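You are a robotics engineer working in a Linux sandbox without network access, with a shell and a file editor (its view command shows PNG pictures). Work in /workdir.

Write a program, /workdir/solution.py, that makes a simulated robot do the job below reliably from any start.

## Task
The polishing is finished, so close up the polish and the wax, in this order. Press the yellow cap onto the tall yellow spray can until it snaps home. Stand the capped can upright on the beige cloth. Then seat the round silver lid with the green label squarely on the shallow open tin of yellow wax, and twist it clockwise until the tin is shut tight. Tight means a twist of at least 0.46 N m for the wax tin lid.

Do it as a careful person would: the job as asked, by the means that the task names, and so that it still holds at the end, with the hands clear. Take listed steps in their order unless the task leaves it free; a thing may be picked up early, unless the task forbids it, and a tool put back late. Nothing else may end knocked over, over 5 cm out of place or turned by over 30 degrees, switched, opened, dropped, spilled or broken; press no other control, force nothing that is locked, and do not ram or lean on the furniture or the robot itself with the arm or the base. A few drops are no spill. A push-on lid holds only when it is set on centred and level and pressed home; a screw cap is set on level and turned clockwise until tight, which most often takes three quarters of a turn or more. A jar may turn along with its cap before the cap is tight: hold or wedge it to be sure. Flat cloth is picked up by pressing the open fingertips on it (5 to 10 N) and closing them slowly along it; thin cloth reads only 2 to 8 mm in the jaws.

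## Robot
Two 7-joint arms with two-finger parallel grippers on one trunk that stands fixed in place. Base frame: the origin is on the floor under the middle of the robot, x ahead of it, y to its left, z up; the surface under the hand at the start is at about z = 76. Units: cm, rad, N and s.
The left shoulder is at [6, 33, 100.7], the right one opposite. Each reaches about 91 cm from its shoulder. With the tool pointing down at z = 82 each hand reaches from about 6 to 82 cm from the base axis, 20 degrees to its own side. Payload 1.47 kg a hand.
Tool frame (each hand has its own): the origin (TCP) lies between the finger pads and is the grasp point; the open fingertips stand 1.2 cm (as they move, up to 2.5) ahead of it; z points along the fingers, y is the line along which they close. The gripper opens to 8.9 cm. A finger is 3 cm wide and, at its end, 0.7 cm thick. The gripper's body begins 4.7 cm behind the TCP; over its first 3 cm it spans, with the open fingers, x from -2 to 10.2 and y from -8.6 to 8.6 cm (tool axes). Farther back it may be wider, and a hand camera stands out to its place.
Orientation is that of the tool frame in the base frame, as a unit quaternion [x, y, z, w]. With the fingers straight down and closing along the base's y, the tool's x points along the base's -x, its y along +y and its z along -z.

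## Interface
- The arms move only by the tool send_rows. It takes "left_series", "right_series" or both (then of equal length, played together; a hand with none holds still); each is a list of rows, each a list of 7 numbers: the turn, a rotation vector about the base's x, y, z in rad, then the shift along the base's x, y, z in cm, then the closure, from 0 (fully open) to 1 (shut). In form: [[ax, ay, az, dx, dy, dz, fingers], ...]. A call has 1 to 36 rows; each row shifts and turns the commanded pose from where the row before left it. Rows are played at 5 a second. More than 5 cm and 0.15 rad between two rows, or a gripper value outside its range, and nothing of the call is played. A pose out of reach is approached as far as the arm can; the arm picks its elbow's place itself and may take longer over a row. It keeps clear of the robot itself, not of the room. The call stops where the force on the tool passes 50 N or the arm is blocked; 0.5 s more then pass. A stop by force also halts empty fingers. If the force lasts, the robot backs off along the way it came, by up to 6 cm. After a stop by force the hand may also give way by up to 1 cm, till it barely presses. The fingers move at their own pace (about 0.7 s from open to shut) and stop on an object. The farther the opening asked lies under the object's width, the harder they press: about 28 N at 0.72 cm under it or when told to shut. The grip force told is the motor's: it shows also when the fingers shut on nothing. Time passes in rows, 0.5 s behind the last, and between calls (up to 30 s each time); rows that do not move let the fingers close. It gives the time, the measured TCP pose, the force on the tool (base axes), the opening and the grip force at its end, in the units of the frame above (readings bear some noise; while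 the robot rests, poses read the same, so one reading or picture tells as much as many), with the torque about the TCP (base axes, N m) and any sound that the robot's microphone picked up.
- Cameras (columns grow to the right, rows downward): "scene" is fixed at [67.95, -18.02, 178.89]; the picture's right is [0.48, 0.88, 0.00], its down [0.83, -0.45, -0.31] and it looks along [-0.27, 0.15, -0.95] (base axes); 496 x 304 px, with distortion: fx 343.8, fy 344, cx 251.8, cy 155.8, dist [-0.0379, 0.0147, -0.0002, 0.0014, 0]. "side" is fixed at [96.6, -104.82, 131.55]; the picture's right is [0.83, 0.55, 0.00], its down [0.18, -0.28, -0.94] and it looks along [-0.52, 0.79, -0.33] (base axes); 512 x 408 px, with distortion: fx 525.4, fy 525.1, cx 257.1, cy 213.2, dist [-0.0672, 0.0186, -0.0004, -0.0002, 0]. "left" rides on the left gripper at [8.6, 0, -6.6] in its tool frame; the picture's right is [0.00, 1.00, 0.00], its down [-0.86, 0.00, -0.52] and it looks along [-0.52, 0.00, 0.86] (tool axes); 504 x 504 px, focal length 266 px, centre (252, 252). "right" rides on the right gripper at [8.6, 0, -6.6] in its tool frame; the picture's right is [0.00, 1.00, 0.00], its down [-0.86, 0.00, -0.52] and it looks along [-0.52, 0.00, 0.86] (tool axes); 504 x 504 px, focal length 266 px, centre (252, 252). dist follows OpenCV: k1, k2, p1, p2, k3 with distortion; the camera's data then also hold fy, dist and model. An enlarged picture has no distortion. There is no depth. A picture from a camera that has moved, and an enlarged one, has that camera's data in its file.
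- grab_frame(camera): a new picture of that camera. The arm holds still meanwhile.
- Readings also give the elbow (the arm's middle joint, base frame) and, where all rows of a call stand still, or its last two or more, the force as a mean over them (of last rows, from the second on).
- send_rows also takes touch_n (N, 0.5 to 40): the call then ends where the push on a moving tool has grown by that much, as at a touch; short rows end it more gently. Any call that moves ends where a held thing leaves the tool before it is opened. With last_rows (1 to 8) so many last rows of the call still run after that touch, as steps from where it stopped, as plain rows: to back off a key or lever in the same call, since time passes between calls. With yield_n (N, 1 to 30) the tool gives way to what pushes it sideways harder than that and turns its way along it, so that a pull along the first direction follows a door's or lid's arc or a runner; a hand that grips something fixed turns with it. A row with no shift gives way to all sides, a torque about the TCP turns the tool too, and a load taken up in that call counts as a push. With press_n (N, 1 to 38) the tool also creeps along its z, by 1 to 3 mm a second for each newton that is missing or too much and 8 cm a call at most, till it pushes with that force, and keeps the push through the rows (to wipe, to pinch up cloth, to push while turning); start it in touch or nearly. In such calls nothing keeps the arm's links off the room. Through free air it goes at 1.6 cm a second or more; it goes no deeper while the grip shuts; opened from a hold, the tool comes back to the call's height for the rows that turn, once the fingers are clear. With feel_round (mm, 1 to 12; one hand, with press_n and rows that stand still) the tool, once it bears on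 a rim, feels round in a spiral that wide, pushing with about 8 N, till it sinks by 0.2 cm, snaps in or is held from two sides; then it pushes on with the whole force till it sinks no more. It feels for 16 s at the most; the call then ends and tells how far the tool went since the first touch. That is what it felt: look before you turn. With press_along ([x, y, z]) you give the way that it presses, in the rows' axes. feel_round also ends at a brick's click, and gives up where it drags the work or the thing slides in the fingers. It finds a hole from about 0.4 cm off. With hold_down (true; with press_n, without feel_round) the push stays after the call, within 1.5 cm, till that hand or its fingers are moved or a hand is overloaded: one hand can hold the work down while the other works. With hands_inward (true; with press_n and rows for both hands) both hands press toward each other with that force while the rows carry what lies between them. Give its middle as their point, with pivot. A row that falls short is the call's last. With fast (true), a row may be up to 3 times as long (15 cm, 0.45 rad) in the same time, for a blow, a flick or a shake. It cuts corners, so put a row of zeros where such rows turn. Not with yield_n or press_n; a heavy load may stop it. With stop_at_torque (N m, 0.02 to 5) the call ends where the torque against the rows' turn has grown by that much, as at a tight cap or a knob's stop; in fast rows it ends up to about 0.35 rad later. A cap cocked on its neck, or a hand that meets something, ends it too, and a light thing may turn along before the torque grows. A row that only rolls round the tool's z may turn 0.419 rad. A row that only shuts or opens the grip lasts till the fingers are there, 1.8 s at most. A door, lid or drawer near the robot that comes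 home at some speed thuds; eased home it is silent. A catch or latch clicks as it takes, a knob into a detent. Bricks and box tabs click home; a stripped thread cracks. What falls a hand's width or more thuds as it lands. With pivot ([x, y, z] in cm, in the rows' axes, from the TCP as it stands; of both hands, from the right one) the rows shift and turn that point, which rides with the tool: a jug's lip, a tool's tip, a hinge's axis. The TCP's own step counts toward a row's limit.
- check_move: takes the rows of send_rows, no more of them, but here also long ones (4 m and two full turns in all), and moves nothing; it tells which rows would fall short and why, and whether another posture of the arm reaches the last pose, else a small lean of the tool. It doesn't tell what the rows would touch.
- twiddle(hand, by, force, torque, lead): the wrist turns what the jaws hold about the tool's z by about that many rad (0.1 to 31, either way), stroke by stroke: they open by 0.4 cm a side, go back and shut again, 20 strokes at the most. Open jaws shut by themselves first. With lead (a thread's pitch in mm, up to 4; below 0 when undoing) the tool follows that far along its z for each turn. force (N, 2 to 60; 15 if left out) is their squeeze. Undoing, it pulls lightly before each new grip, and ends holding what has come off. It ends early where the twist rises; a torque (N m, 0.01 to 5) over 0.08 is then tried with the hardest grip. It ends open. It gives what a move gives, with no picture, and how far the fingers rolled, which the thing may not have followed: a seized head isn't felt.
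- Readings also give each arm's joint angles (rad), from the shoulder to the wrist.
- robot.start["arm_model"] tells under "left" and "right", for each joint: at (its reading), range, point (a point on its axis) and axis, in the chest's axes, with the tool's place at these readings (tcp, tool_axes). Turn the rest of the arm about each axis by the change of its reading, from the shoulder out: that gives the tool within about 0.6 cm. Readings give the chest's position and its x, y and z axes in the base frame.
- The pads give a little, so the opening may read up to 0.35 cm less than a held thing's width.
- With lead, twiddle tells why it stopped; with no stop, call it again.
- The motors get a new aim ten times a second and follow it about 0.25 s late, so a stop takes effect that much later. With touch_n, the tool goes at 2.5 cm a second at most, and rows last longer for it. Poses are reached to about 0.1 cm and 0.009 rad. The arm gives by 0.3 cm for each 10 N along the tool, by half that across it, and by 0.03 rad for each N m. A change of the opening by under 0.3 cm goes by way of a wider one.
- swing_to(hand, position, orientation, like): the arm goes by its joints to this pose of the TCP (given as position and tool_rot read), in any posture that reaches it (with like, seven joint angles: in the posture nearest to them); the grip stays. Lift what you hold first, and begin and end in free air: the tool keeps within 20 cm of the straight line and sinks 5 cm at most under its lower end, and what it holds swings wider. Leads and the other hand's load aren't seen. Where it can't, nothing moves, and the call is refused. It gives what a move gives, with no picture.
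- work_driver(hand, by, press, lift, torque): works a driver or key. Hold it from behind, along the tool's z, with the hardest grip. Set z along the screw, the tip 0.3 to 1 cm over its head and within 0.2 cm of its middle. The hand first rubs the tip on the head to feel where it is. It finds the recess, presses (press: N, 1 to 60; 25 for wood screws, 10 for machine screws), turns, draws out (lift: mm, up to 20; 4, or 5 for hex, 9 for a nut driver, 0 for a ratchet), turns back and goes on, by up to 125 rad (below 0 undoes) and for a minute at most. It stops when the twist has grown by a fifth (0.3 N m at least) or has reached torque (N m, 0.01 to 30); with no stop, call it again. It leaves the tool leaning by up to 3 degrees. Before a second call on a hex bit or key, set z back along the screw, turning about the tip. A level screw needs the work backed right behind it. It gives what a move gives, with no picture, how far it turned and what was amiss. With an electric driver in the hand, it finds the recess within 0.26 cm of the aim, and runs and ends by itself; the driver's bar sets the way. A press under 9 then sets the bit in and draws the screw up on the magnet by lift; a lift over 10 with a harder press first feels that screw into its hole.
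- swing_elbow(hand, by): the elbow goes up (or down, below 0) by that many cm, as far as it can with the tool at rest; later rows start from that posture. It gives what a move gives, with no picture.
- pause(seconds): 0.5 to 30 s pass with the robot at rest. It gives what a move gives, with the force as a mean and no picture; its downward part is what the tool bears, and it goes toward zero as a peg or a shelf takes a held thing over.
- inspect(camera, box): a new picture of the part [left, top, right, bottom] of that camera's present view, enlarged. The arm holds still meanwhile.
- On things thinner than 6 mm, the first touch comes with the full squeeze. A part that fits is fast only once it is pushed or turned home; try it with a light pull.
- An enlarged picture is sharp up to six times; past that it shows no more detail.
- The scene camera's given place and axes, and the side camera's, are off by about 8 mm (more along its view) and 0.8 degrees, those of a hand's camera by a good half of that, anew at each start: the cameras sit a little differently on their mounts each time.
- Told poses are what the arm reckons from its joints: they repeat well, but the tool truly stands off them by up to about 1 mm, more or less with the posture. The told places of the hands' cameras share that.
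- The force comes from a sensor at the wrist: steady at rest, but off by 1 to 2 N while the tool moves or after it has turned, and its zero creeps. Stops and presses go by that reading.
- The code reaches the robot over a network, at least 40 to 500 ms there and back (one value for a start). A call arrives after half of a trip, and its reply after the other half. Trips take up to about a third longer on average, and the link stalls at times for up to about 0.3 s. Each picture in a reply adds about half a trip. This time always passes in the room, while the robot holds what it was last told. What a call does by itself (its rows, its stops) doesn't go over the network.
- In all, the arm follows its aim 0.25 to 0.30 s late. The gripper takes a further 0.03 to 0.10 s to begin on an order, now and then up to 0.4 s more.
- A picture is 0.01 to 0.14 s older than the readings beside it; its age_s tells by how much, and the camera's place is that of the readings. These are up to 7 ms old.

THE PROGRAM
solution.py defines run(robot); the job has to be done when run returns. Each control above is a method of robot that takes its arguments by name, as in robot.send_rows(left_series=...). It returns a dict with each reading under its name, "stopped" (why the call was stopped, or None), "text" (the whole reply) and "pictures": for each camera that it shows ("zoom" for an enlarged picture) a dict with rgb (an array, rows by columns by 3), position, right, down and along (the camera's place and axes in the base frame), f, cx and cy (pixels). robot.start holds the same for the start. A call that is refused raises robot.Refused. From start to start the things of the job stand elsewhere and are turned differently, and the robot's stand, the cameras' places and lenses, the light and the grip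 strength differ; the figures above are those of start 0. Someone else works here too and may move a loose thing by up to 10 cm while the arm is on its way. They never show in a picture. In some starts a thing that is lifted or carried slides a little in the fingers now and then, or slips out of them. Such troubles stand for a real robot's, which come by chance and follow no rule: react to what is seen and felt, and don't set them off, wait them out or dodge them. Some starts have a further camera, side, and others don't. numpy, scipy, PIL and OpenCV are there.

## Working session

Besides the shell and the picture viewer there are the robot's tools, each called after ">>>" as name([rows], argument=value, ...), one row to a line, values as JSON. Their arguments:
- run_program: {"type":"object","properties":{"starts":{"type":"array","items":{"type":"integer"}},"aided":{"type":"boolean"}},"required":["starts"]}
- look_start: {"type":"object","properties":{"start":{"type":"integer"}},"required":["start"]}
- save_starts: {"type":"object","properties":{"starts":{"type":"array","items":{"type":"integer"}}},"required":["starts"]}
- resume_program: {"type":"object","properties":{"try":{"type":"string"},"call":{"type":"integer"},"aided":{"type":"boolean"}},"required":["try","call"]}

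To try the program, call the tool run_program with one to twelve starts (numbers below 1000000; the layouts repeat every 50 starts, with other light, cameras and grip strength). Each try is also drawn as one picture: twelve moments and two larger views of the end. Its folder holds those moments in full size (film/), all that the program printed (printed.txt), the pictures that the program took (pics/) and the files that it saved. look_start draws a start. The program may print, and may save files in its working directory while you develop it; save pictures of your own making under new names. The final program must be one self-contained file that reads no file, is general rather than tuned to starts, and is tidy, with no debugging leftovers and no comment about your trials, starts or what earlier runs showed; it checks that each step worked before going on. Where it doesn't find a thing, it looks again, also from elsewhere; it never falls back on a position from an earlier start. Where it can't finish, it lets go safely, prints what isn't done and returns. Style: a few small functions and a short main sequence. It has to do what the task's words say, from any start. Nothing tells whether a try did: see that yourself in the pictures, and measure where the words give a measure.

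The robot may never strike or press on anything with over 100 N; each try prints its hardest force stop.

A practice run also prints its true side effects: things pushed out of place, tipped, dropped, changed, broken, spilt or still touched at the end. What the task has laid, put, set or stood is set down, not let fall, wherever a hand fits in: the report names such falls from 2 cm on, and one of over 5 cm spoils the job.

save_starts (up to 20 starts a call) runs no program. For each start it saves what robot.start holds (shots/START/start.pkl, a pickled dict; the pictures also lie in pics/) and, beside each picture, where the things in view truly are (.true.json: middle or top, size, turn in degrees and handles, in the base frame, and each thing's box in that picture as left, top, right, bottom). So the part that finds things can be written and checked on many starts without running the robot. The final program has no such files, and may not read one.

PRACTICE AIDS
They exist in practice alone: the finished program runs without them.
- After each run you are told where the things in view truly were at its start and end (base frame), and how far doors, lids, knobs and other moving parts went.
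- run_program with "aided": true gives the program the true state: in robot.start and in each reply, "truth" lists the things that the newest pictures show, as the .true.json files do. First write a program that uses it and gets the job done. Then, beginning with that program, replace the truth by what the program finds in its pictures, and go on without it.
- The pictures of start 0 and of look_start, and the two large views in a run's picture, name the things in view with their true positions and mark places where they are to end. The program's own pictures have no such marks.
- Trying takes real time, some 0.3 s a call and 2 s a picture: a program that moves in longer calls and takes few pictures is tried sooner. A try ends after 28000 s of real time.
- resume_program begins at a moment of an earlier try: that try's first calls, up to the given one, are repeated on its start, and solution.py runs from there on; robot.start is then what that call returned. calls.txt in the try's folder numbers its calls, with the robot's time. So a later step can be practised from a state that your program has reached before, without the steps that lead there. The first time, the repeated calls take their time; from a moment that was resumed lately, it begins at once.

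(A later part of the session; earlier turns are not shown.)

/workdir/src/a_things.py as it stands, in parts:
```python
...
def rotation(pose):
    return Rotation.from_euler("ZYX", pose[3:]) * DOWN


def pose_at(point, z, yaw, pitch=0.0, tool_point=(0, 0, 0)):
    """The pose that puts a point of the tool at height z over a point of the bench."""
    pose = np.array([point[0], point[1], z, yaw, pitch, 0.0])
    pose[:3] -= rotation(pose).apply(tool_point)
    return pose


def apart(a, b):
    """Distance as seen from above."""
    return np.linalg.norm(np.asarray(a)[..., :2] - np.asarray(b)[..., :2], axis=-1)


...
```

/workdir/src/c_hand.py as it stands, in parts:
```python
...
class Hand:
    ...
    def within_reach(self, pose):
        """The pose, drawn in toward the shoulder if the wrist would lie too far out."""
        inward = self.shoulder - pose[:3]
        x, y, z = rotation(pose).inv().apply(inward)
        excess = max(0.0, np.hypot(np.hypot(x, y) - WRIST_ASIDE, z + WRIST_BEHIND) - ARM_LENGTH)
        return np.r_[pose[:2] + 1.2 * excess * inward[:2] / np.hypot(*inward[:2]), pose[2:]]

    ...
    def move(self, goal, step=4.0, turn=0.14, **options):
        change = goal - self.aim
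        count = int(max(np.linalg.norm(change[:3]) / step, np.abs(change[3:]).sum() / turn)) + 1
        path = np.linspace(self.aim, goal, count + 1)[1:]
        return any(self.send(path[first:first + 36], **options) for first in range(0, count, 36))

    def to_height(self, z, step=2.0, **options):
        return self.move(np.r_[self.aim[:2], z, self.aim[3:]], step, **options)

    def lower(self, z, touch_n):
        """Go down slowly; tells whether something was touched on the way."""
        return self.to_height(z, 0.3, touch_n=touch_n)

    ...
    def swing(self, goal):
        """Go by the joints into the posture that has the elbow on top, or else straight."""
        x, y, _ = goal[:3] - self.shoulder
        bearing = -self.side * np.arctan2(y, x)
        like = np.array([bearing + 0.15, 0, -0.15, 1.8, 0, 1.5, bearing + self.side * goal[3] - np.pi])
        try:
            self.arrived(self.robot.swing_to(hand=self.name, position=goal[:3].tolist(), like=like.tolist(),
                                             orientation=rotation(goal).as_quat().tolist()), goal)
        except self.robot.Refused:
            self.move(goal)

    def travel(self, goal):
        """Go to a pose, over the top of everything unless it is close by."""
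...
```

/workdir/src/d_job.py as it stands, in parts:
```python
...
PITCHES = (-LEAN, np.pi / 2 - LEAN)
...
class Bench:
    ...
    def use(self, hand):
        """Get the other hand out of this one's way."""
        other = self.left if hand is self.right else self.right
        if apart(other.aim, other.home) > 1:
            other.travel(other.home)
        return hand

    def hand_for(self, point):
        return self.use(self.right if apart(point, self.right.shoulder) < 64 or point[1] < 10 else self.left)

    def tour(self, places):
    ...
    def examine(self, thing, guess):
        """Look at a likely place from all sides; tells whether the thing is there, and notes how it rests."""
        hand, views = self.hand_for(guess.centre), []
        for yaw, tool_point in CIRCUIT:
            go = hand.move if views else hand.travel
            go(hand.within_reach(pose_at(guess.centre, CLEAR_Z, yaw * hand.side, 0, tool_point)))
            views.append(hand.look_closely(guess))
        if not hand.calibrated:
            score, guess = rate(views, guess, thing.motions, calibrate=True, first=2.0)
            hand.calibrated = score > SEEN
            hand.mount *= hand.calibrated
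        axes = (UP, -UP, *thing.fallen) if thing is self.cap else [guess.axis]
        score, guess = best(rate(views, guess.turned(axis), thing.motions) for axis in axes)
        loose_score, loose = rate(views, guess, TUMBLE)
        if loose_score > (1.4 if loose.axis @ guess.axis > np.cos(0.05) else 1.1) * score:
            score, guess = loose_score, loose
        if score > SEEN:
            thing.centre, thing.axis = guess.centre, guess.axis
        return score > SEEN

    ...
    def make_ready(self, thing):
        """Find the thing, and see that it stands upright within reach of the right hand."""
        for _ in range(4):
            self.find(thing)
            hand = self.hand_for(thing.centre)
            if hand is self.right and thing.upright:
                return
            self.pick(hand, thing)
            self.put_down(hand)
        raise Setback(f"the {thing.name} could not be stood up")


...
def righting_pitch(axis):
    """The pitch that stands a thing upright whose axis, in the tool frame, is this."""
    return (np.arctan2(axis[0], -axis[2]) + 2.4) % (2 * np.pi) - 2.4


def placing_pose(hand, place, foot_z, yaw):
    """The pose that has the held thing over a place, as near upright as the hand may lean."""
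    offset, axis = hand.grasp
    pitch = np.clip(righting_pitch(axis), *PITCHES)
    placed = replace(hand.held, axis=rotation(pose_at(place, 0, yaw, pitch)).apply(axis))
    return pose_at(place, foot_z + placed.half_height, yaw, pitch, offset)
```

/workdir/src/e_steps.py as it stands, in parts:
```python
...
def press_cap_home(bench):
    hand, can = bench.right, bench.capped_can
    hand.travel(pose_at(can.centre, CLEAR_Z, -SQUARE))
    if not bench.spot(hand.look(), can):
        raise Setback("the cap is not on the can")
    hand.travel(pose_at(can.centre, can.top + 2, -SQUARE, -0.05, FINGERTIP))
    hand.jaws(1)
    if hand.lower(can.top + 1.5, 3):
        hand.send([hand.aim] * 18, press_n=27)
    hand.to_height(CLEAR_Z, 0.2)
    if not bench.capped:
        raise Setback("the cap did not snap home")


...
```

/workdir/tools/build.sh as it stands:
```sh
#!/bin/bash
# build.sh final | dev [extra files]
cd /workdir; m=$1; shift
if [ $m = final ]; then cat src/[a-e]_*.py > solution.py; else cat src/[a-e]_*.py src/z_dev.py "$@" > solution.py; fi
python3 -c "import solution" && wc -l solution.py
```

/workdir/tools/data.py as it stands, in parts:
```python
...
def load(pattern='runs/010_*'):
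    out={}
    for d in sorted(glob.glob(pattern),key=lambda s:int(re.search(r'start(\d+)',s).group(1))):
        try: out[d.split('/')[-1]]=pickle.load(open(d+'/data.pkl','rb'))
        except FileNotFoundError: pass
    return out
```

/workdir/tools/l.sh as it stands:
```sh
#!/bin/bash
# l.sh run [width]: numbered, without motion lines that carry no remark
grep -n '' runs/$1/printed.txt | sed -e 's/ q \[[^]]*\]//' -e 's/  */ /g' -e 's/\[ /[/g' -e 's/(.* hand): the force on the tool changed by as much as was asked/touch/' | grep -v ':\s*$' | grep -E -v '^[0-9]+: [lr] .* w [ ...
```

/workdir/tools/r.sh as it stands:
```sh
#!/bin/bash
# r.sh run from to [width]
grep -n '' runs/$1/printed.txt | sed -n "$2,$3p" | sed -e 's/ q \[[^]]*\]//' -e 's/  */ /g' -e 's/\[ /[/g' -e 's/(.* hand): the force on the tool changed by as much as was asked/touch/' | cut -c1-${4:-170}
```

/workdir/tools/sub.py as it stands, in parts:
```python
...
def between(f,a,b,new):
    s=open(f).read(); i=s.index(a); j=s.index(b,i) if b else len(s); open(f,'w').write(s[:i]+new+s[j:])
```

```bash
cd /workdir && bash tools/r.sh 035_start74 70 112 200; echo; bash tools/r.sh 035_start72 72 86 200; echo;  bash tools/l.sh 035_start73 170 | head -60
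```

```text
70: r 192.8 [40.68 2.44 98.5 -1.56 -0. -0. ] f [0.2 0.3 -0.3] t [-0.03 0.01 -0.01] w 5.66 25.9
71:# check_grasp p33 0.98 [-0.04 0.15 -0. ] yellow cap [40.68 2.4 98.35] tilt 0.0 ERR [-0.02 -0. -0.05] true tilt 0
72: r 195.3 [40.64 2.41 96.48 -1.56 -0. -0. ] f [0.2 0. -0.3] t [0. 0.03 0. ] w 5.62 25.5
73: r 199.6 [36.95 21.11 102.49 -1.57 -0. -0. ] f [0.5 -0.1 -0.2] t [0.02 0.07 0. ] w 5.59 23.0
74:# check_grasp p34 0.97 [-0.04 0.15 -0. ] yellow cap [36.95 21.07 102.34] tilt 0.1 ERR [-0.05 -0.13 -0.06] true tilt 2
75:# spot p34 True [0.97, 0.51] spray can [36.92 20.97 85.75] tilt 0.0 ERR [0.02 -0.03 0.05] true tilt 0
76: r 202.1 [36.96 21.07 102.45 -1.57 -0. -0. ] f [0. 0. -0.2] t [-0.01 0. 0. ] w 5.59 24.3
77: r 208.2 [36.96 20.99 95.21 -1.57 -0. -0. ] f [0.2 -0.4 1.2] t [-0.04 0.05 0. ] w 5.59 23.7 touch_n=4 stopped in row 26 touch
78: r 209.7 [36.95 20.99 95.21 -1.57 -0. -0. ] f [0.3 0.1 0.1] t [-0.02 0.05 0. ] w 8.89 0.1
79: r 213.6 [36.92 21.09 102.49 -1.57 -0. -0. ] f [0. 0.1 -0.3] t [-0.02 -0.01 -0.01] w 8.89 0.0 touch_n=8
80:# spot p35 True [0.97, 0.48] capped can [36.92 21.04 86.8 ] tilt 0.0 ERR [-0.08 -0.06 1.1 ] true tilt 0
81: r 215.7 [36.91 19.85 102.21 -1.57 -0.05 -0. ] f [0. 0.3 0.2] t [-0.04 0.01 0.01] w 8.89 0.0 touch_n=8
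82: r 217.4 [36.92 19.87 102.19 -1.57 -0.05 -0. ] f [0.1 0.3 0. ] t [-0.03 0.02 0. ] w 0.0 17.6
83: r 220.2 [36.99 19.86 100.23 -1.57 -0.05 -0. ] f [-0.2 -0.8 0.6] t [0.05 0.01 -0.01] w 0.0 19.6 touch_n=3 heard: snap stopped in row 10 touch
84: r 224.7 [37.09 20.02 100.15 -1.57 -0.02 0.01] f [-2. -3.8 27.5] t [0.09 0.07 0.01] w 0.0 20.1 press_n=27
85: r 228.0 [36.94 19.75 100.22 -1.57 -0.05 -0. ] f [-0.1 -0.3 -0.3] t [0.05 -0.02 0. ] w 0.0 17.2
86: r 229.5 [36.93 19.73 106.43 -1.57 -0.05 -0. ] f [0. -0.1 0. ] t [0.02 0. 0. ] w 0.0 17.2
87: r 232.1 [29.9 21.06 111.01 -0.2 0. 0. ] f [-0.3 -0.2 -0.2] t [0.02 -0.06 -0.01] w 0.0 17.6
88: r 234.9 [33.99 22.07 107.5 -0.3 -0. 0. ] f [0. -0.2 -0.2] t [0.04 -0.02 0. ] w 0.0 16.8
89: r 238.4 [30.72 19.3 102.53 -1.6 -0. -0. ] f [-0.2 -0.3 -0.4] t [0.04 -0.03 0. ] w 0.0 17.0
90: r 242.9 [40.78 21.31 102.47 -3.1 -0. -0. ] f [0.2 -0.2 -0.2] t [0.02 0.04 0.01] w 0.0 17.5
91: r 246.4 [30.54 21.22 102.51 1.88 0. -0. ] f [0.2 -0.2 -0.8] t [0.03 0.05 0.01] w 0.0 17.1
92:# examine p40 True [0.66, 0.66] capped can [36.95 21.16 86.8 ] tilt 0.0 ERR [-0.05 -0.04 1.1 ] true tilt 0
93: r 248.4 [30.51 21.18 106.52 1.88 0. -0. ] f [-0.1 -0.4 -0.1] t [0.06 0. 0. ] w 0.0 16.6
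94: r 255.3 [55.98 -32.05 111.01 -0.2 0. -0. ] f [0.2 -0.4 0. ] t [0.06 0.02 0. ] w 0.0 17.4
95:# find_cloth p41 [0.99, 0.3] cloth [63. -23. 76.3] tilt 0.0 ERR [1.4 -1. -0.5] true tilt None
96: r 257.6 [55.97 -32.02 111.01 -0.2 0. -0. ] f [-0.4 0. -0.1] t [0.01 -0.07 0. ] w 8.85 0.0
97: r 261.4 [36.95 21.21 106.55 -1.57 -0. 0. ] f [0. -0.4 -0.1] t [0.06 0. 0. ] w 8.89 0.1
98: r 264.7 [36.86 21.18 100.66 -1.57 -0. 0. ] f [0.1 0.1 0.6] t [-0.02 0.01 0. ] w 8.85 0.1 touch_n=8
99:# spot p42 True [0.99, 0.53] capped can [36.94 21.15 86.8 ] tilt 0.0 ERR [-0.06 -0.05 1.1 ] true tilt 0
100: r 266.5 [36.9 21.18 99.87 -1.57 -0. 0. ] f [0.1 0. 0.3] t [0. 0.01 0. ] w 8.85 0.1
101: r 271.8 [36.94 21.2 93.42 -1.57 -0. 0. ] f [-0.1 0.2 -0.1] t [-0.03 -0.01 0.01] w 8.85 0.0 touch_n=4
102: r 273.9 [36.91 21.13 93.49 -1.57 0. 0. ] f [0.7 0.8 -0.4] t [0.09 -0.06 0. ] w 5.89 25.0
103: r 275.4 [36.9 21.1 96.98 -1.57 -0. 0. ] f [0.1 0.3 -2.9] t [-0.05 0.01 0. ] w 5.89 25.4
104: r 280.3 [46.37 -2.98 98.09 -1.57 -0. 0. ] f [0.1 0. -2.9] t [-0.01 0.02 -0.01] w 5.74 22.5
105:# check_grasp p43 1.09 [0.02 6.69 0. ] capped can [46.38 -2.97 91.4 ] tilt 0.1 ERR [0.08 0.03 1.2 ] true tilt 0
106: r 283.3 [46.34 -2.98 96.91 -1.57 -0. 0. ] f [0. -0.1 -2.9] t [0.02 0.01 0. ] w 5.66 22.0
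107: r 286.4 [49.9 -15.01 96.91 -1.57 -0. 0. ] f [0. 0.2 -3. ] t [-0.03 0.01 -0.01] w 5.62 25.3
108:# check_grasp p44 1.04 [0.02 6.69 0. ] capped can [49.91 -15.02 90.22] tilt 0.3 ERR [0.01 -0.02 1.22] true tilt 0
109: r 291.4 [63.01 -23.07 96.94 -1.57 -0. 0. ] f [0.1 0.4 -3.1] t [-0.05 0.01 0. ] w 5.62 25.8
110:# check_grasp p45 1.0 [0.02 6.69 0. ] capped can [63.02 -23.06 90.25] tilt 0.1 ERR [0.02 0.04 1.25] true tilt 0
111:# spot p45 True [0.87, 0.22] cloth [62.5 -22.5 76.3] tilt 0.0 ERR [0.9 -0.5 -0.5] true tilt None
112: r 294.6 [62.5 -22.51 96.9 -1.57 -0. 0. ] f [0.1 0.1 -3. ] t [0. 0. 0.] w 5.62 25.3

72: r 172.2 [54.41 1.53 94.43 -1.57 0. -0. ] f [-0.1 0.1 -0.2] t [-0.04 -0.02 0. ] w 5.68 28.4
73:# check_grasp p34 0.99 [-0.02 0.14 0. ] yellow cap [54.41 1.51 94.29] tilt 0.1 ERR [0.01 -0.09 -0.11] true tilt 1
74: r 176.7 [40.07 18.91 102.45 -1.57 -0. 0. ] f [0.2 -0.3 -0.5] t [0.05 0.02 0. ] w 5.68 27.8
75:# check_grasp p35 0.94 [-0.02 0.14 0. ] yellow cap [40.07 18.89 102.31] tilt 0.3 ERR [-0.03 -0.11 -0.09] true tilt 1
76:# spot p35 True [0.94, 0.46] spray can [40.06 19. 85.75] tilt 0.0 ERR [0.06 0. 0.05] true tilt 0
77: r 178.5 [40.07 19.09 102.4 -1.57 0. -0. ] f [-0.1 0.1 -0.2] t [-0.02 -0.02 0. ] w 5.68 27.8
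78: r 184.7 [40.09 19.06 95.14 -1.57 0.01 -0. ] f [-0.1 -0.6 0.8] t [-0.01 0.03 -0.01] w 5.68 27.7 touch_n=4 stopped in row 28 touch
79: r 185.8 [40.08 19.06 95.14 -1.57 0.01 -0. ] f [-0.1 -0.1 -0.2] t [0.01 0. -0.01] w 8.88 0.1
80: r 189.5 [40.07 19.1 102.52 -1.57 0.01 -0. ] f [0.1 0.1 0.1] t [-0.01 0.01 0. ] w 8.88 0.1 touch_n=8
81:# spot p36 True [0.94, 0.41] capped can [40.06 18.98 86.8 ] tilt 0.0 ERR [0.06 -0.12 1.1 ] true tilt 0
82: r 191.0 [40.05 17.74 102.13 -1.57 -0.05 -0. ] f [-0.2 -0.2 0. ] t [0.01 -0.04 0. ] w 8.88 0.0 touch_n=8
83: r 192.4 [40.05 17.75 102.12 -1.57 -0.05 -0. ] f [-0.1 -0.2 0. ] t [0.03 -0.03 0. ] w 0.0 21.8
84: r 195.0 [40.07 17.83 100.18 -1.57 -0.05 -0. ] f [-0.3 0.1 0.9] t [-0.03 0.02 0. ] w 0.0 21.6 touch_n=3 stopped in row 10 touch
85: r 199.2 [40.17 17.92 99.98 -1.57 -0.02 0.01] f [-2.6 -3. 28.2] t [0.11 0.04 0. ] w 0.0 22.1 press_n=27 heard: snap
86: r 203.2 [40. 17.68 100.26 -1.57 -0.05 -0. ] f [0. 0.3 0. ] t [-0.05 0.02 0. ] w 0.0 22.8

13:# examine p9 True [0.97, 0.99] wax tin [29.36 -1.36 77.1 ] tilt 0.0 ERR [0.06 0.04 0. ] true tilt 0
20:# examine p14 True [0.53, 0.54] tin lid [40.05 8.02 83.5 ] tilt 0.0 ERR [0.05 0.02 -0. ] true tilt 0
21:# survey yellow cap [35.77 -19.68 78.6 ] tilt 0.0 ERR [-0.23 0.32 0. ] true tilt 0; spray can [46.17 39.16 85.75] tilt 0.0 ERR [0.17 -0.24 0.05] true tilt 0 mount [0.1
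29:# examine p19 True [0.63, 0.64] spray can [46.04 39.39 85.75] tilt 0.0 ERR [0.04 -0.01 0.05] true tilt 0
34:# spot p20 True [0.63, 0.65] spray can [46.05 39.41 85.75] tilt 0.0 ERR [0.05 0.01 0.05] true tilt 0
38:# free_spot [37. 21.]
41:Setback: the spray can slipped out of the fingers
53:# examine p25 True [0.6, 0.71] spray can [34.94 19.51 78.85] tilt 90.0 [-0.52 -0.85 0. ] ERR [0.14 0.21 -0.05] true tilt 90
59:# spot p26 True [0.6, 0.72] spray can [34.97 19.45 78.85] tilt 90.0 [-0.52 -0.85 0. ] ERR [0.17 0.15 -0.05] true tilt 90
63:# free_spot [35. 22.]
64: r 138.9 [33.07 16.24 97.64 1.02 0.33 0. ] f [0.8 -1.8 1.5] t [0.26 0.09 -0.08] w 0.0 20.8 stopped in row 10 (right hand): the held thing left the tool
65:Setback: the spray can slipped out of the fingers
76:# examine p31 True [0.56, 0.73] spray can [33.34 15.99 78.85] tilt 90.0 [-0.54 -0.84 0. ] ERR [0.14 0.29 -0.05] true tilt 90
82:# spot p32 True [0.56, 0.71] spray can [33.35 15.93 78.85] tilt 90.0 [-0.54 -0.84 0. ] ERR [0.15 0.23 -0.05] true tilt 90
86:# free_spot [35. 22.]
88: r 191.6 [32.72 14.77 106.26 1.1 0.38 -0. ] f [0. 0.1 -2.7] t [-0.01 0.01 0. ] w 5.64 27.9 right hand out of reach, approached as far as the arm can: row 2 (row 2: the
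89:Setback: the right arm fell short
90:# free_spot [35. 22.]
91: r 192.6 [32.72 14.77 106.29 1.11 0.37 0. ] f [0. -0.2 -3. ] t [0.01 0.03 -0.01] w 5.64 27.9 right hand out of reach, approached as far as the arm can: row 1 (row 1: t
92:# free_spot [35. 22.]
93: r 193.5 [32.72 14.78 106.31 1.12 0.37 -0. ] f [0. -0.2 -3. ] t [0.01 0.02 -0.01] w 5.64 27.7 right hand out of reach, approached as far as the arm can: row 1 (row 1: 
94:# free_spot [35. 22.]
95: r 194.4 [32.72 14.78 106.31 1.12 0.37 -0. ] f [-0.1 0.1 -2.8] t [-0.03 0. 0. ] w 5.64 27.6 right hand out of reach, approached as far as the arm can: row 1 (row 1: th
96:# free_spot [35. 22.]
97: r 195.4 [32.71 14.73 106.31 1.13 0.38 -0. ] f [0. 0. -3.1] t [-0.03 0.02 0. ] w 5.64 27.7 right hand out of reach, approached as far as the arm can: row 1 (row 1: the
100: r 216.0 [32.69 14.64 79.06 1.13 0.38 0. ] f [0.2 -0.2 -3.1] t [0. 0.04 -0.01] w 5.64 27.5 touch_n=5 stopped in row 22 touch
112:# examine p37 True [0.56, 0.69] spray can [31.49 15.17 78.85] tilt 90.0 [-0.43 -0.9 0. ] ERR [0.09 0.27 -0.05] true tilt 90
118:# spot p38 True [0.56, 0.84] spray can [31.5 15.11 78.85] tilt 90.0 [-0.43 -0.9 0. ] ERR [0.1 0.21 -0.05] true tilt 90
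120: r 267.5 [31.46 15.17 79.14 1.12 0.68 -0.01] f [0. 0.3 0.4] t [-0.01 -0.01 0.02] w 8.87 0.0 touch_n=4 stopped in row 17 touch
122:# free_spot [35. 22.]
124: r 273.9 [28.4 9.13 106.45 1.35 0.73 0. ] f [-0.3 -0.5 -3. ] t [0.03 -0.02 0.01] w 5.64 28.1 right hand out of reach, approached as far as the arm can: row 3 (row 3: 
125:Setback: the right arm fell short
126:# free_spot [35. 22.]
127: r 274.8 [28.43 9.27 106.29 1.4 0.74 0. ] f [-0.2 0. -2.9] t [-0.02 -0.01 0.01] w 5.64 28.2 right hand out of reach, approached as far as the arm can: row 1 (row 1: t
128:# free_spot [35. 22.]
129: r 275.7 [28.57 9.49 106.23 1.46 0.76 0. ] f [-0.2 -0.4 -2.6] t [0.07 -0.03 0.01] w 5.64 27.9 right hand out of reach, approached as far as the arm can: row 1 (row 1:
130:# free_spot [35. 22.]
134:# check_grasp p39 0.56 [-0.16 0.28 0.78] spray can [35.09 22.05 89.27] tilt 58.5 [0.78 0.35 0.52] ERR [-0.11 -0.05 0.07] true tilt 56
136: r 290.5 [34.86 21.96 83.96 -2.73 1.23 -0. ] f [-0.3 -0.2 -2.9] t [0.01 -0.03 0.02] w 5.64 27.8 touch_n=5 stopped in row 21 touch
150:# examine p44 True [0.38, 0.58] spray can [37.92 23.24 78.26] tilt 91.2 [0.92 0.4 -0.02] ERR [-0.08 -0.06 -0.64] true tilt 90
156:# spot p45 True [0.38, 0.52] spray can [37.46 22.94 78.26] tilt 91.2 [0.91 0.41 -0.02] ERR [-0.54 -0.36 -0.64] true tilt 90
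160:# free_spot [35. 22.]
165:# check_grasp p46 0.38 [-0.05 0.35 0.95] spray can [35.05 22. 89.21] tilt 1.5 ERR [0.05 0.6 -0.09] true tilt 4
167: l 360.9 [34.98 22.29 86.09 1.56 1.23 -0.01] f [0.1 -0.2 -2.2] t [0.08 0. 0. ] w 5.61 26.0 touch_n=5 stopped in row 13 touch
176:# examine p51 True [0.62, 0.6] spray can [35.03 22.16 85.75] tilt 0.0 ERR [0.03 0.06 0.05] true tilt 0
183:# examine p56 True [0.82, 0.87] yellow cap [36.04 -19.97 78.6 ] tilt 0.0 ERR [0.04 0.03 0. ] true tilt 0
189:# spot p57 True [0.82, 0.84] yellow cap [36.01 -19.98 78.6 ] tilt 0.0 ERR [0.01 0.02 0. ] true tilt 0
195:# check_grasp p58 0.99 [0. 0.07 -0. ] yellow cap [33.16 1.1 92.34] tilt 0.2 ERR [0.06 0. -0.06] true tilt 0
197:# check_grasp p59 1.06 [0. 0.07 -0. ] yellow cap [35.12 22.26 102.38] tilt 0.2 ERR [0.02 0.06 -0.02] true tilt 0
198:# spot p59 True [1.06, 0.52] spray can [35.01 22.16 85.75] tilt 0.0 ERR [0.01 0.06 0.05] true tilt 0
200: r 441.4 [35.07 22.28 95.1 -1.57 0. 0. ] f [-0.1 -0.2 0.5] t [-0.06 0.07 0. ] w 5.68 26.5 touch_n=4 stopped in row 28 touch
203:# spot p60 True [1.06, 0.37] capped can [34.97 22.12 86.8 ] tilt 0.0 ERR [-0.03 0.02 1.1 ] true tilt 0
206: r 451.5 [35.08 20.83 100.18 -1.57 -0.05 0. ] f [-0.3 0.3 0.6] t [-0.07 -0.06 0.01] w 0.0 22.1 touch_n=3 stopped in row 9 touch
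207: r 455.8 [35.1 20.94 99.99 -1.57 -0.02 0.02] f [-1.9 -3.4 26.7] t [0.12 0.02 0.01] w 0.0 21.9 press_n=27 heard: snap
215:# examine p65 True [0.6, 0.59] capped can [35. 22.14 86.8 ] tilt 0.0 ERR [-0. 0.04 1.1 ] true tilt 0
218:# find_cloth p66 [1.0, 0.25] cloth [58. -28.5 76.3] tilt 0.0 ERR [1.4 -1.5 -0.5] true tilt None
222:# spot p67 True [1.0, 0.44] capped can [34.98 22.18 86.8 ] tilt 0.0 ERR [-0.02 0.08 1.1 ] true tilt 0
228:# check_grasp p68 0.8 [-0.02 6.67 0. ] capped can [31.15 4.45 93.27] tilt 0.0 ERR [0.05 0.05 1.07] true tilt 0
230:# check_grasp p69 0.94 [-0.02 6.67 0. ] capped can [41. -14.48 90.18] tilt 0.0 ERR [-0. 0.02 1.08] true tilt 0
232:# check_grasp p70 0.89 [-0.02 6.67 0. ] capped can [58.13 -28.55 90.23] tilt 0.0 ERR [0.03 0.05 1.13] true tilt 0
```

```bash
cd /workdir && for d in runs/035* runs/029*; do echo -n "${d#runs/} "; grep -B1 "press_n=27" $d/printed.txt | sed -e 's/ q \[[^]]*\]//' -e 's/  */ /g' -e 's/\[ /[/g' -e 's/stopped.*//' -e 's/ t \[[^]]*\]//'| awk '{printf "%s z=%s %s %s %s %s %s| ", $2, $5, $10,$11,$12, $(NF-1), $NF}'; echo; done
```

```text
035_start70 189.3 z=100.19 f [-0.2 -0.1 22.0 touch_n=3| 193.6 z=99.98 [-1.6 -3.8 26.8] heard: snap| 
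035_start71 204.5 z=100.16 f [0.1 0. 22.0 touch_n=3| 208.9 z=99.97 [-2.4 -3.5 26.8] heard: snap| 
035_start72 195.0 z=100.18 f [-0.3 0.1 21.6 touch_n=3| 199.2 z=99.98 [-2.6 -3. 28.2] heard: snap| 
035_start73 451.5 z=100.18 f [-0.3 0.3 22.1 touch_n=3| 455.8 z=99.99 [-1.9 -3.4 26.7] heard: snap| 
035_start74 220.2 z=100.23 f [-0.2 -0.8 heard: snap| 224.7 z=100.15 [-2. -3.8 27.5] 20.1 press_n=27| 
035_start75 156.1 z=100.21 f [-0.1 -0.3 22.3 touch_n=3| 160.6 z=100. [-2. -3.8 27.8] heard: snap| 
035_start76 199.0 z=100.17 f [-0.1 -0.4 heard: snap| 203.4 z=100.1 [-2. -3.5 27.6] 21.8 press_n=27| 
035_start77 136.8 z=100.17 f [0. 0. 22.0 touch_n=3| 141.1 z=99.98 [-1.5 -3. 27. heard: snap| 
035_start78 215.0 z=100.21 f [0. -0.1 22.4 touch_n=3| 219.4 z=100.03 [-1.7 -4. 27.2] heard: snap| 
035_start79 192.8 z=100.2 f [-0.4 -0.3 21.9 touch_n=3| 197.1 z=100. [-1.9 -4.1 27.2] heard: snap| 
035_start80 256.5 z=100.17 f [0.2 0.1 15.1 touch_n=3| 260.8 z=99.96 [-1.6 -3.7 27.8] heard: snap| 
035_start81 198.1 z=100.15 f [-0.6 -0.4 20.2 touch_n=3| 202.4 z=99.95 [-2.4 -2.7 26.9] heard: snap| 
029_start54 181.8 z=100.19 f [-0.2 0.1 21.9 touch_n=3| 186.0 z=100. [-2.3 -3.3 27.2] heard: snap| 
029_start57 198.4 z=100.12 f [0.1 -0.3 18.9 touch_n=3| 202.7 z=99.93 [-2.2 -3.8 27.9] heard: snap| 
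029_start60 183.4 z=100.17 f [-0.3 -0.2 21.8 touch_n=3| 187.6 z=99.99 [-2.7 -3.1 27.7] heard: snap| 
029_start61 160.5 z=100.17 f [-0.2 -0.3 21.6 touch_n=3| 165.1 z=100.01 [-1.9 -3.8 27.4] heard: snap| 
029_start62 243.4 z=100.18 f [-0.4 -0.2 21.9 touch_n=3| 247.7 z=100. [-1.4 -3.9 27.1] heard: snap| 
029_start63 134.9 z=100.45 f [0.8 -0.3 19.1 touch_n=3| 139.1 z=100.28 [-1.6 -3. 27. heard: snap| 
029_start64 290.3 z=100.16 f [0.1 -0.2 21.9 touch_n=3| 294.7 z=99.98 [-1.7 -4.1 27.9] heard: snap| 
029_start65 193.0 z=100.18 f [-0.1 -0.2 22.7 touch_n=3| 197.3 z=99.98 [-2.4 -3.7 27.9] heard: snap| 
029_start66 208.4 z=100.15 f [0.6 -0.4 21.8 touch_n=3| 212.7 z=99.95 [-1.4 -4.7 27.3] heard: snap| 
029_start67 219.8 z=100.19 f [0.1 0. 20.9 touch_n=3| 224.3 z=100.03 [-2.5 -3.6 26.5] heard: snap|  z=    -- --| 426.2 z=100.22 [0.1 -0.2 0.7] 20.5 touch_n=3| 430.8 z=100.01 [-2.4 -3.2 27.6] heard: snap| 
029_start68 208.5 z=100.19 f [0.3 -0.2 22.2 touch_n=3| 213.1 z=100.01 [-1.2 -4.5 27.6] heard: snap| 
029_start69 133.5 z=100.21 f [0.1 -0.3 22.1 touch_n=3| 137.8 z=100.14 [-2.4 -3.1 27.3] 21.4 press_n=27| 
```

```bash
cd /workdir && sed -n '38,41p;54,64p;77,91p;113,137p;151,168p' runs/035_start73/printed.txt | sed -e 's/  */ /g' -e 's/ t \[[^]]*\]//' -e 's/right hand out of reach, approached as far as the arm can//' | cut -c1-260; python3 - <<'E'
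import pickle
s=pickle.load(open('shots/0/start.pkl','rb'))
for j in s['arm_model']['right']['joints'] if 'joints' in s['arm_model']['right'] else s['arm_model']['right']: print(j)
E
```

```text
# free_spot [37. 21.]
 l 87.1 [46.08 39.47 94.79 1.57 0. 0. ] f [ 0.3 -0.2 -3.4] w 5.64 27.8 q [-0.12 -0.19 -0.04 2.3 -0.01 1.03 -1.72]
 l 91.5 [37.04 21. 94.88 1.57 -0. -0.01] f [ 1.2 -0.6 1.6] w 3.94 26.6 q [ 0.07 -0.48 0.28 2.53 0.14 1.06 -1.33]
Setback: the spray can slipped out of the fingers
 r 116.4 [ 28.5 19.58 102.52 1.88 -0. -0. ] f [ 0. -3.4 1.5] w 8.87 0.1 q [ 1.64 0.38 -0.6 1.45 0.22 1.37 2.29]
 r 117.5 [ 28.49 19.54 106.47 1.88 -0. -0. ] f [-0.5 -3.4 1.2] w 8.87 0.0 q [ 1.61 0.39 -0.59 1.32 0.21 1.49 2.29]
 r 119.1 [ 32.19 14.53 106.61 1.02 0.34 -0. ] f [-0.4 -0.4 1.1] w 8.87 0.2 q [ 1.49 0.92 -1.28 0.72 0.82 2.21 2.84]
 r 126.9 [34.39 18.5 89.55 1.02 0.34 -0. ] f [ 0.2 -0.4 -0.2] w 8.87 0.1 touch_n=8 q [ 1.58 1.13 -1.22 0.98 0.9 1.87 2.79]
 r 129.6 [34.93 19.58 84.9 1.02 0.34 -0. ] f [-0.1 0. 0.3] w 8.87 0.1 touch_n=8 q [ 1.55 1.2 -1.17 0.95 0.92 1.81 2.81]
# spot p26 True [0.6, 0.72] spray can [34.97 19.45 78.85] tilt 90.0 [-0.52 -0.85 0. ] ERR [ 0.17 0.15 -0.05] true tilt 90
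 r 130.6 [35.01 19.45 83.89 1.01 0.34 -0. ] f [ 0. 0.2 -0.3] w 8.87 0.0 q [ 1.56 1.2 -1.16 0.98 0.93 1.78 2.81]
 r 134.6 [34.95 19.46 78.76 1.01 0.34 -0. ] f [-0.2 -0.1 0.1] w 8.87 0.0 touch_n=4 q [ 1.58 1.28 -1.15 1.03 0.98 1.71 2.79]
 r 136.4 [34.92 19.46 78.76 1.02 0.34 -0. ] f [-0.4 -0.5 1.3] w 5.68 27.9 q [ 1.58 1.28 -1.15 1.03 0.98 1.71 2.79]
# free_spot [35. 22.]
 r 138.9 [33.07 16.24 97.64 1.02 0.33 0. ] f [ 0.8 -1.8 1.5] w 0.0 20.8 q [ 1.63 0.98 -1.26 1. 0.8 1.97 2.79] stopped in row 10 (right hand): the held thing left the tool
 r 167.3 [ 26.94 16.06 102.53 1.88 -0. 0. ] f [ 0. -3.2 1.1] w 8.87 0.2 q [ 1.45 0.2 -0.32 1.64 0.07 1.31 2.38]
 r 168.4 [ 26.92 15.97 106.47 1.88 -0. 0. ] f [-0.3 -3. 0.5] w 8.87 0.1 q [ 1.44 0.2 -0.31 1.53 0.07 1.43 2.38]
 r 170.2 [ 32.56 14.64 106.56 0.99 0.34 -0. ] f [-0.2 -0.2 0.2] w 8.87 0.1 q [ 1.46 0.93 -1.27 0.68 0.84 2.22 2.88]
 r 178.1 [33.22 15.67 88.5 0.99 0.34 -0. ] f [-0.6 0.1 0.1] w 8.87 0.2 touch_n=8 q [ 1.74 1.07 -1.26 1.25 0.87 1.78 2.73]
 r 180.3 [33.39 15.97 84.65 1. 0.34 0. ] f [ 0. -0.1 0. ] w 8.87 0.0 touch_n=8 q [ 1.73 1.14 -1.25 1.27 0.92 1.73 2.72]
# spot p32 True [0.56, 0.71] spray can [33.35 15.93 78.85] tilt 90.0 [-0.54 -0.84 0. ] ERR [ 0.15 0.23 -0.05] true tilt 90
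 r 181.3 [33.43 15.99 83.91 1. 0.34 0. ] f [ 0.5 0.1 -0.1] w 8.87 0.0 q [ 1.73 1.14 -1.24 1.28 0.92 1.72 2.72]
 r 185.4 [33.41 15.95 78.77 1. 0.34 0. ] f [-0.1 0.4 0.2] w 8.87 0.0 touch_n=4 q [ 1.73 1.2 -1.18 1.31 0.95 1.63 2.71]
 r 187.2 [33.4 15.96 78.77 1. 0.34 -0. ] f [-0.5 0.5 1.5] w 5.64 28.1 q [ 1.73 1.2 -1.18 1.32 0.95 1.62 2.71]
# free_spot [35. 22.]
 r 190.2 [ 32.68 14.68 106.34 1. 0.34 -0. ] f [-0.3 0. -3.4] w 5.64 27.6 q [ 1.44 0.93 -1.23 0.66 0.82 2.22 2.88]
 r 191.6 [ 32.72 14.77 106.26 1.1 0.38 -0. ] f [ 0. 0.1 -2.7] w 5.64 27.9 q [ 1.26 0.96 -0.98 0.4 0.72 2.29 2.9 ] : row 2 (row 2: the arm is stretched; short by 0.4 cm and 0.105 rad)
Setback: the right arm fell short
# free_spot [35. 22.]
 r 192.6 [ 32.72 14.77 106.29 1.11 0.37 0. ] f [ 0. -0.2 -3. ] w 5.64 27.9 q [ 1.25 0.97 -0.97 0.39 0.72 2.3 2.9 ] : row 1 (row 1: the arm is stretched; short by 0.3 cm and 0.105 rad)
 r 247.8 [ 25.14 15.16 102.55 1.89 0. -0. ] f [ 0.3 -3.2 0.4] w 8.87 0.0 q [ 1.28 0.13 -0.09 1.71 0.01 1.29 2.44]
 r 248.8 [ 25.15 15.17 106.53 1.89 0. -0. ] f [ 0.1 -3.1 -0.3] w 8.87 0.1 q [ 1.27 0.13 -0.09 1.6 0.01 1.41 2.44]
 r 251.6 [ 27.72 8.06 106.54 1.13 0.68 -0. ] f [-0.1 1.5 -0.6] w 8.87 0.0 q [ 1.52 0.85 -1.02 0.79 0.45 2.4 2.73]
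 r 259.4 [30.64 13.5 89.87 1.13 0.68 0. ] f [0.1 0.4 0.5] w 8.87 0.0 touch_n=8 q [ 1.43 1.11 -0.89 0.78 0.57 2.14 2.81]
 r 262.3 [31.52 15.11 84.87 1.13 0.68 0. ] f [ 0. -0.3 -0.5] w 8.87 0.0 touch_n=8 q [ 1.32 1.26 -0.82 0.57 0.61 2.14 2.88]
# spot p38 True [0.56, 0.84] spray can [31.5 15.11 78.85] tilt 90.0 [-0.43 -0.9 0. ] ERR [ 0.1 0.21 -0.05] true tilt 90
 r 263.3 [31.43 15.13 83.96 1.12 0.68 -0.01] f [ 0. -0.3 -0.4] w 8.87 0.0 q [ 1.32 1.27 -0.82 0.58 0.61 2.13 2.89]
 r 267.5 [31.46 15.17 79.14 1.12 0.68 -0.01] f [0. 0.3 0.4] w 8.87 0.0 touch_n=4 q [ 1.36 1.31 -0.81 0.67 0.62 2.02 2.88] stopped in row 17 (right hand): the force on the tool changed by as much as was asked
 r 269.3 [31.52 15.17 79.17 1.13 0.68 -0. ] f [ 0.1 1.1 -0.2] w 5.64 27.6 q [ 1.34 1.31 -0.8 0.65 0.62 2.03 2.88]
# free_spot [35. 22.]
 r 272.4 [ 27.75 8.04 106.5 1.12 0.68 0. ] f [-0.3 0. -3.1] w 5.64 27.7 q [ 1.49 0.83 -0.95 0.78 0.42 2.4 2.77]
 r 273.9 [ 28.4 9.13 106.45 1.35 0.73 0. ] f [-0.3 -0.5 -3. ] w 5.64 28.1 q [ 1.3 0.92 -0.5 0.47 0.1 2.49 2.7 ] : row 3 (row 3: the arm is stretched; short by 0.9 cm and 0.105 rad)
Setback: the right arm fell short
# free_spot [35. 22.]
 r 274.8 [ 28.43 9.27 106.29 1.4 0.74 0. ] f [-0.2 0. -2.9] w 5.64 28.2 q [ 1.29 0.97 -0.48 0.37 0.07 2.52 2.64] : row 1 (row 1: the arm is stretched; short by 0.5 cm and 0.052 rad)
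# free_spot [35. 22.]
 r 275.7 [ 28.57 9.49 106.23 1.46 0.76 0. ] f [-0.2 -0.4 -2.6] w 5.64 27.9 q [ 1.32 0.95 -0.48 0.43 0.01 2.49 2.57] : row 1 (row 1: the arm is stretched; short by 0.6 cm and 0.052 rad)
# free_spot [35. 22.]
 r 280.4 [ 34.79 21.78 106.37 -2.72 1.23 0.01] f [ 1.3 -2.8 -1.9] w 5.64 28.2 q [ 2.04 0.13 -0.79 2.04 -1.57 0.73 2.03]
 r 283.5 [34.82 21.81 89.43 -2.72 1.23 0. ] f [ 0.9 -2.4 -1.9] w 5.64 27.7 q [ 1.98 0.53 -0.77 2.06 -1.78 0.61 2.57]
 r 284.7 [34.89 21.96 89.51 -2.72 1.23 0.01] f [ 1.4 -2.8 -2. ] w 5.64 27.9 q [ 1.98 0.54 -0.76 2.05 -1.77 0.6 2.57]
# check_grasp p39 0.56 [-0.16 0.28 0.78] spray can [35.09 22.05 89.27] tilt 58.5 [0.78 0.35 0.52] ERR [-0.11 -0.05 0.07] true tilt 56
 r 285.7 [34.89 21.94 89.5 -2.72 1.23 0. ] f [ 1.3 -2.6 -2.1] w 5.64 27.9 q [ 1.98 0.54 -0.76 2.05 -1.77 0.6 2.57]
 r 290.5 [34.86 21.96 83.96 -2.73 1.23 -0. ] f [-0.3 -0.2 -2.9] w 5.64 27.8 touch_n=5 q [ 1.94 0.68 -0.71 2.01 -1.81 0.6 2.72] stopped in row 21 (right hand): the force on the tool changed by as much as was asked
 r 291.8 [34.82 21.92 84. -2.73 1.23 -0. ] f [-0.3 0.3 -0.4] w 8.87 0.1 q [ 1.94 0.68 -0.71 2.02 -1.81 0.6 2.72]
 l 325.2 [ 42.82 19.6 102.54 -1.88 0. -0. ] f [-0.3 0. 0.2] w 8.87 0.1 q [-0.11 -0.32 0.4 2.17 0.13 1.27 1.49]
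 l 326.2 [ 42.83 19.59 106.46 -1.88 0. 0. ] f [-0.3 -0.2 -0.2] w 8.87 0.1 q [-0.11 -0.33 0.39 2.06 0.12 1.38 1.49]
 l 328.1 [ 37.96 23.24 106.51 -2.73 -0.34 -0. ] f [-0.3 -1. 0.1] w 8.87 0.0 q [ 0.19 -0.26 -0.03 2. 0.18 1.68 0.57]
 l 335.9 [37.91 23.2 88.85 -2.73 -0.34 0. ] f [-0.6 0.2 -0.1] w 8.87 0.2 touch_n=8 q [ 0.19 -0.13 -0.01 2.4 0.2 1.17 0.48]
 l 338.4 [37.9 23.22 84.43 -2.73 -0.34 0. ] f [0.2 0. 0. ] w 8.87 0.1 touch_n=8 q [ 0.19 -0.04 -0.01 2.45 0.22 1.03 0.46]
# spot p45 True [0.38, 0.52] spray can [37.46 22.94 78.26] tilt 91.2 [ 0.91 0.41 -0.02] ERR [-0.54 -0.36 -0.64] true tilt 90
 l 339.4 [37.47 22.92 83.64 -2.73 -0.34 0. ] f [0. 0.1 0. ] w 8.87 0.0 q [ 0.2 -0.04 -0. 2.47 0.23 1. 0.46]
 l 343.6 [37.46 22.96 78.26 -2.73 -0.34 -0. ] f [ 0.3 0. -0.1] w 8.87 0.1 touch_n=4 q [0.2 0.1 0.01 2.5 0.26 0.84 0.41]
 l 345.4 [37.63 22.94 78.57 -2.73 -0.34 0. ] f [1.9 0.5 5.6] w 5.61 25.3 q [0.2 0.1 0.01 2.5 0.26 0.84 0.41]
# free_spot [35. 22.]
 l 348.5 [ 37.45 22.97 106.2 -2.73 -0.34 0. ] f [ 0.1 0.3 -3. ] w 5.61 25.7 q [ 0.17 -0.27 -0.01 2.03 0.19 1.67 0.57]
 l 352.2 [ 35.02 22.29 106.49 1.57 1.23 -0.01] f [ 3.1 2.2 -1.7] w 5.61 25.8 q [ 0.48 -0.69 -0.76 2.6 0.79 1.36 -1.96]
 l 355.4 [35.07 22.32 89.37 1.57 1.23 -0. ] f [ 2.9 2.2 -1.9] w 5.61 26.3 q [ 0.81 -0.11 -1.19 2.68 1.03 1.36 -2.63]
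 l 356.6 [35.05 22.31 89.37 1.56 1.23 -0.01] f [ 2.9 2.3 -1.7] w 5.61 26.0 q [ 0.81 -0.11 -1.19 2.68 1.03 1.36 -2.63]
# check_grasp p46 0.38 [-0.05 0.35 0.95] spray can [35.05 22. 89.21] tilt 1.5 ERR [ 0.05 0.6 -0.09] true tilt 4
 l 357.6 [35.05 22.31 89.37 1.56 1.23 -0.01] f [ 3. 2.2 -1.7] w 5.61 26.4 q [ 0.81 -0.11 -1.19 2.68 1.03 1.36 -2.63]
 l 360.9 [34.98 22.29 86.09 1.56 1.23 -0.01] f [ 0.1 -0.2 -2.2] w 5.61 26.0 touch_n=5 q [ 0.77 0.2 -1.15 2.65 1.19 1.55 -2.83] stopped in row 13 (left hand): the force on the tool changed by as much as was asked
 l 362.1 [34.99 22.3 86.07 1.57 1.23 -0. ] f [0.3 0.2 0.1] w 8.87 0.0 q [ 0.77 0.2 -1.15 2.65 1.19 1.55 -2.83]
at
range
point
axis
slides
tcp
tool_axes
```

```bash
cd /workdir && python3 - <<'E'
import sys; sys.path.insert(0,'tools'); from sub import *
sub(E_,'if hand.lower(can.top + 1.5, 3):','if hand.to_height(can.top + 1.5, 0.12, touch_n=3):')
sub(C,'''        except self.robot.Refused:
            self.move(goal)
''','''        except self.robot.Refused:
            for pose in np.linspace(self.aim, goal, 9)[1:]:
                self.move(self.within_reach(pose))
''')
sub(D,'''    def hand_for(self, point):
        return self.use(self.right if apart(point, self.right.shoulder) < 64 or point[1] < 10 else self.left)
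''','''    def hand_for(self, point, lying=False):
        """The right hand as far as it reaches, but the nearer one for a thing that lies."""
        in_reach = apart(point, self.right.shoulder) < 64 or point[1] < 10
        return self.use(self.right if point[1] < 0 or (in_reach and not lying) else self.left)
''')
sub(D,'hand, views = self.hand_for(guess.centre), []','hand, views = self.hand_for(guess.centre, guess.lying), []')
sub(D,'hand = self.hand_for(thing.centre)','hand = self.hand_for(thing.centre, thing.lying)')
between(D,'def placing_pose',None,'''def placing_pose(hand, place, foot_z, yaw):
    """The pose that has the held thing upright over a place, or on its side if the hand may not lean that far."""
    thing, (offset, axis) = hand.held, hand.grasp
    pitch = righting_pitch(axis)
    excess = pitch - np.clip(pitch, *PITCHES)
    topples = abs(excess) > 0.55 * np.arctan2(thing.radius, thing.height / 2)
    pitch = np.clip(pitch - topples * np.sign(excess) * np.pi / 2, *PITCHES)
    placed = replace(thing, axis=rotation(pose_at(place, 0, yaw, pitch)).apply(axis))
    return pose_at(place, foot_z + placed.half_height, yaw, pitch, offset)


''')
E
bash tools/build.sh dev; grep -n -E " (91\.5|9[2-9]\.[0-9]|21[6-9]\.[0-9]|22[0-3]\.[0-9]) s" runs/035_start73/calls.txt
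```

```text
1132 solution.py
55:55 91.5 s send_rows
56:56 92.3 s send_rows
57:57 93.5 s send_rows
58:58 95.2 s send_rows
59:59 96.0 s send_rows
60:60 98.4 s swing_to
61:61 99.2 s send_rows
114:114 216.0 s send_rows
115:115 217.2 s send_rows
116:116 220.1 s send_rows
117:117 220.9 s send_rows
```

>>> resume_program(try="035_start73", call=61, aided=true)

```text
start 73: the program ran to its end; ended at 1455 s after 665 calls; force stops 0; side effects: polish tipped; picture: runs/036_start73/film.png
truly, at the start (base frame, cm): furniture polish can middle [46.0, 39.4, 85.7], turned 152.0 degrees; polishing cloth middle [56.6, -27.0, 76.8], its own corners [[50.5, -14.0, 76.1], [58.4, -29.1, 76.1], [60.8, -39.9, 76.1], [70.4, -25.9, 76.1]], 70% lying open; wax tin middle [29.3, -1.4, 77.1], turned -24.0 degrees; wax tin lid middle [40.0, 8.0, 83.5], turned -90.0 degrees; maple test block middle [40.0, 8.0, 79.5], turned -90.0 degrees; lid middle [36.0, -20.0, 78.6], turned -90.0 degrees; bench brush middle [56.8, 26.9, 78.3], turned -90.0 degrees
truly, at the end (base frame, cm): furniture polish can middle [39.0, -32.8, 78.8], turned 0.0 degrees; polishing cloth middle [56.6, -27.0, 76.8], its own corners [[50.5, -14.0, 76.1], [58.4, -29.1, 76.1], [60.8, -39.9, 76.1], [70.4, -25.9, 76.1]], 70% lying open; wax tin middle [29.3, -1.4, 77.1], turned -24.0 degrees; lid middle [34.8, -22.7, 78.6], turned -120.0 degrees; guitar neck middle [58.9, -50.7, 78.7], turned -90.0 degrees; bench brush middle [56.8, 26.9, 78.3], turned -90.0 degrees
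```

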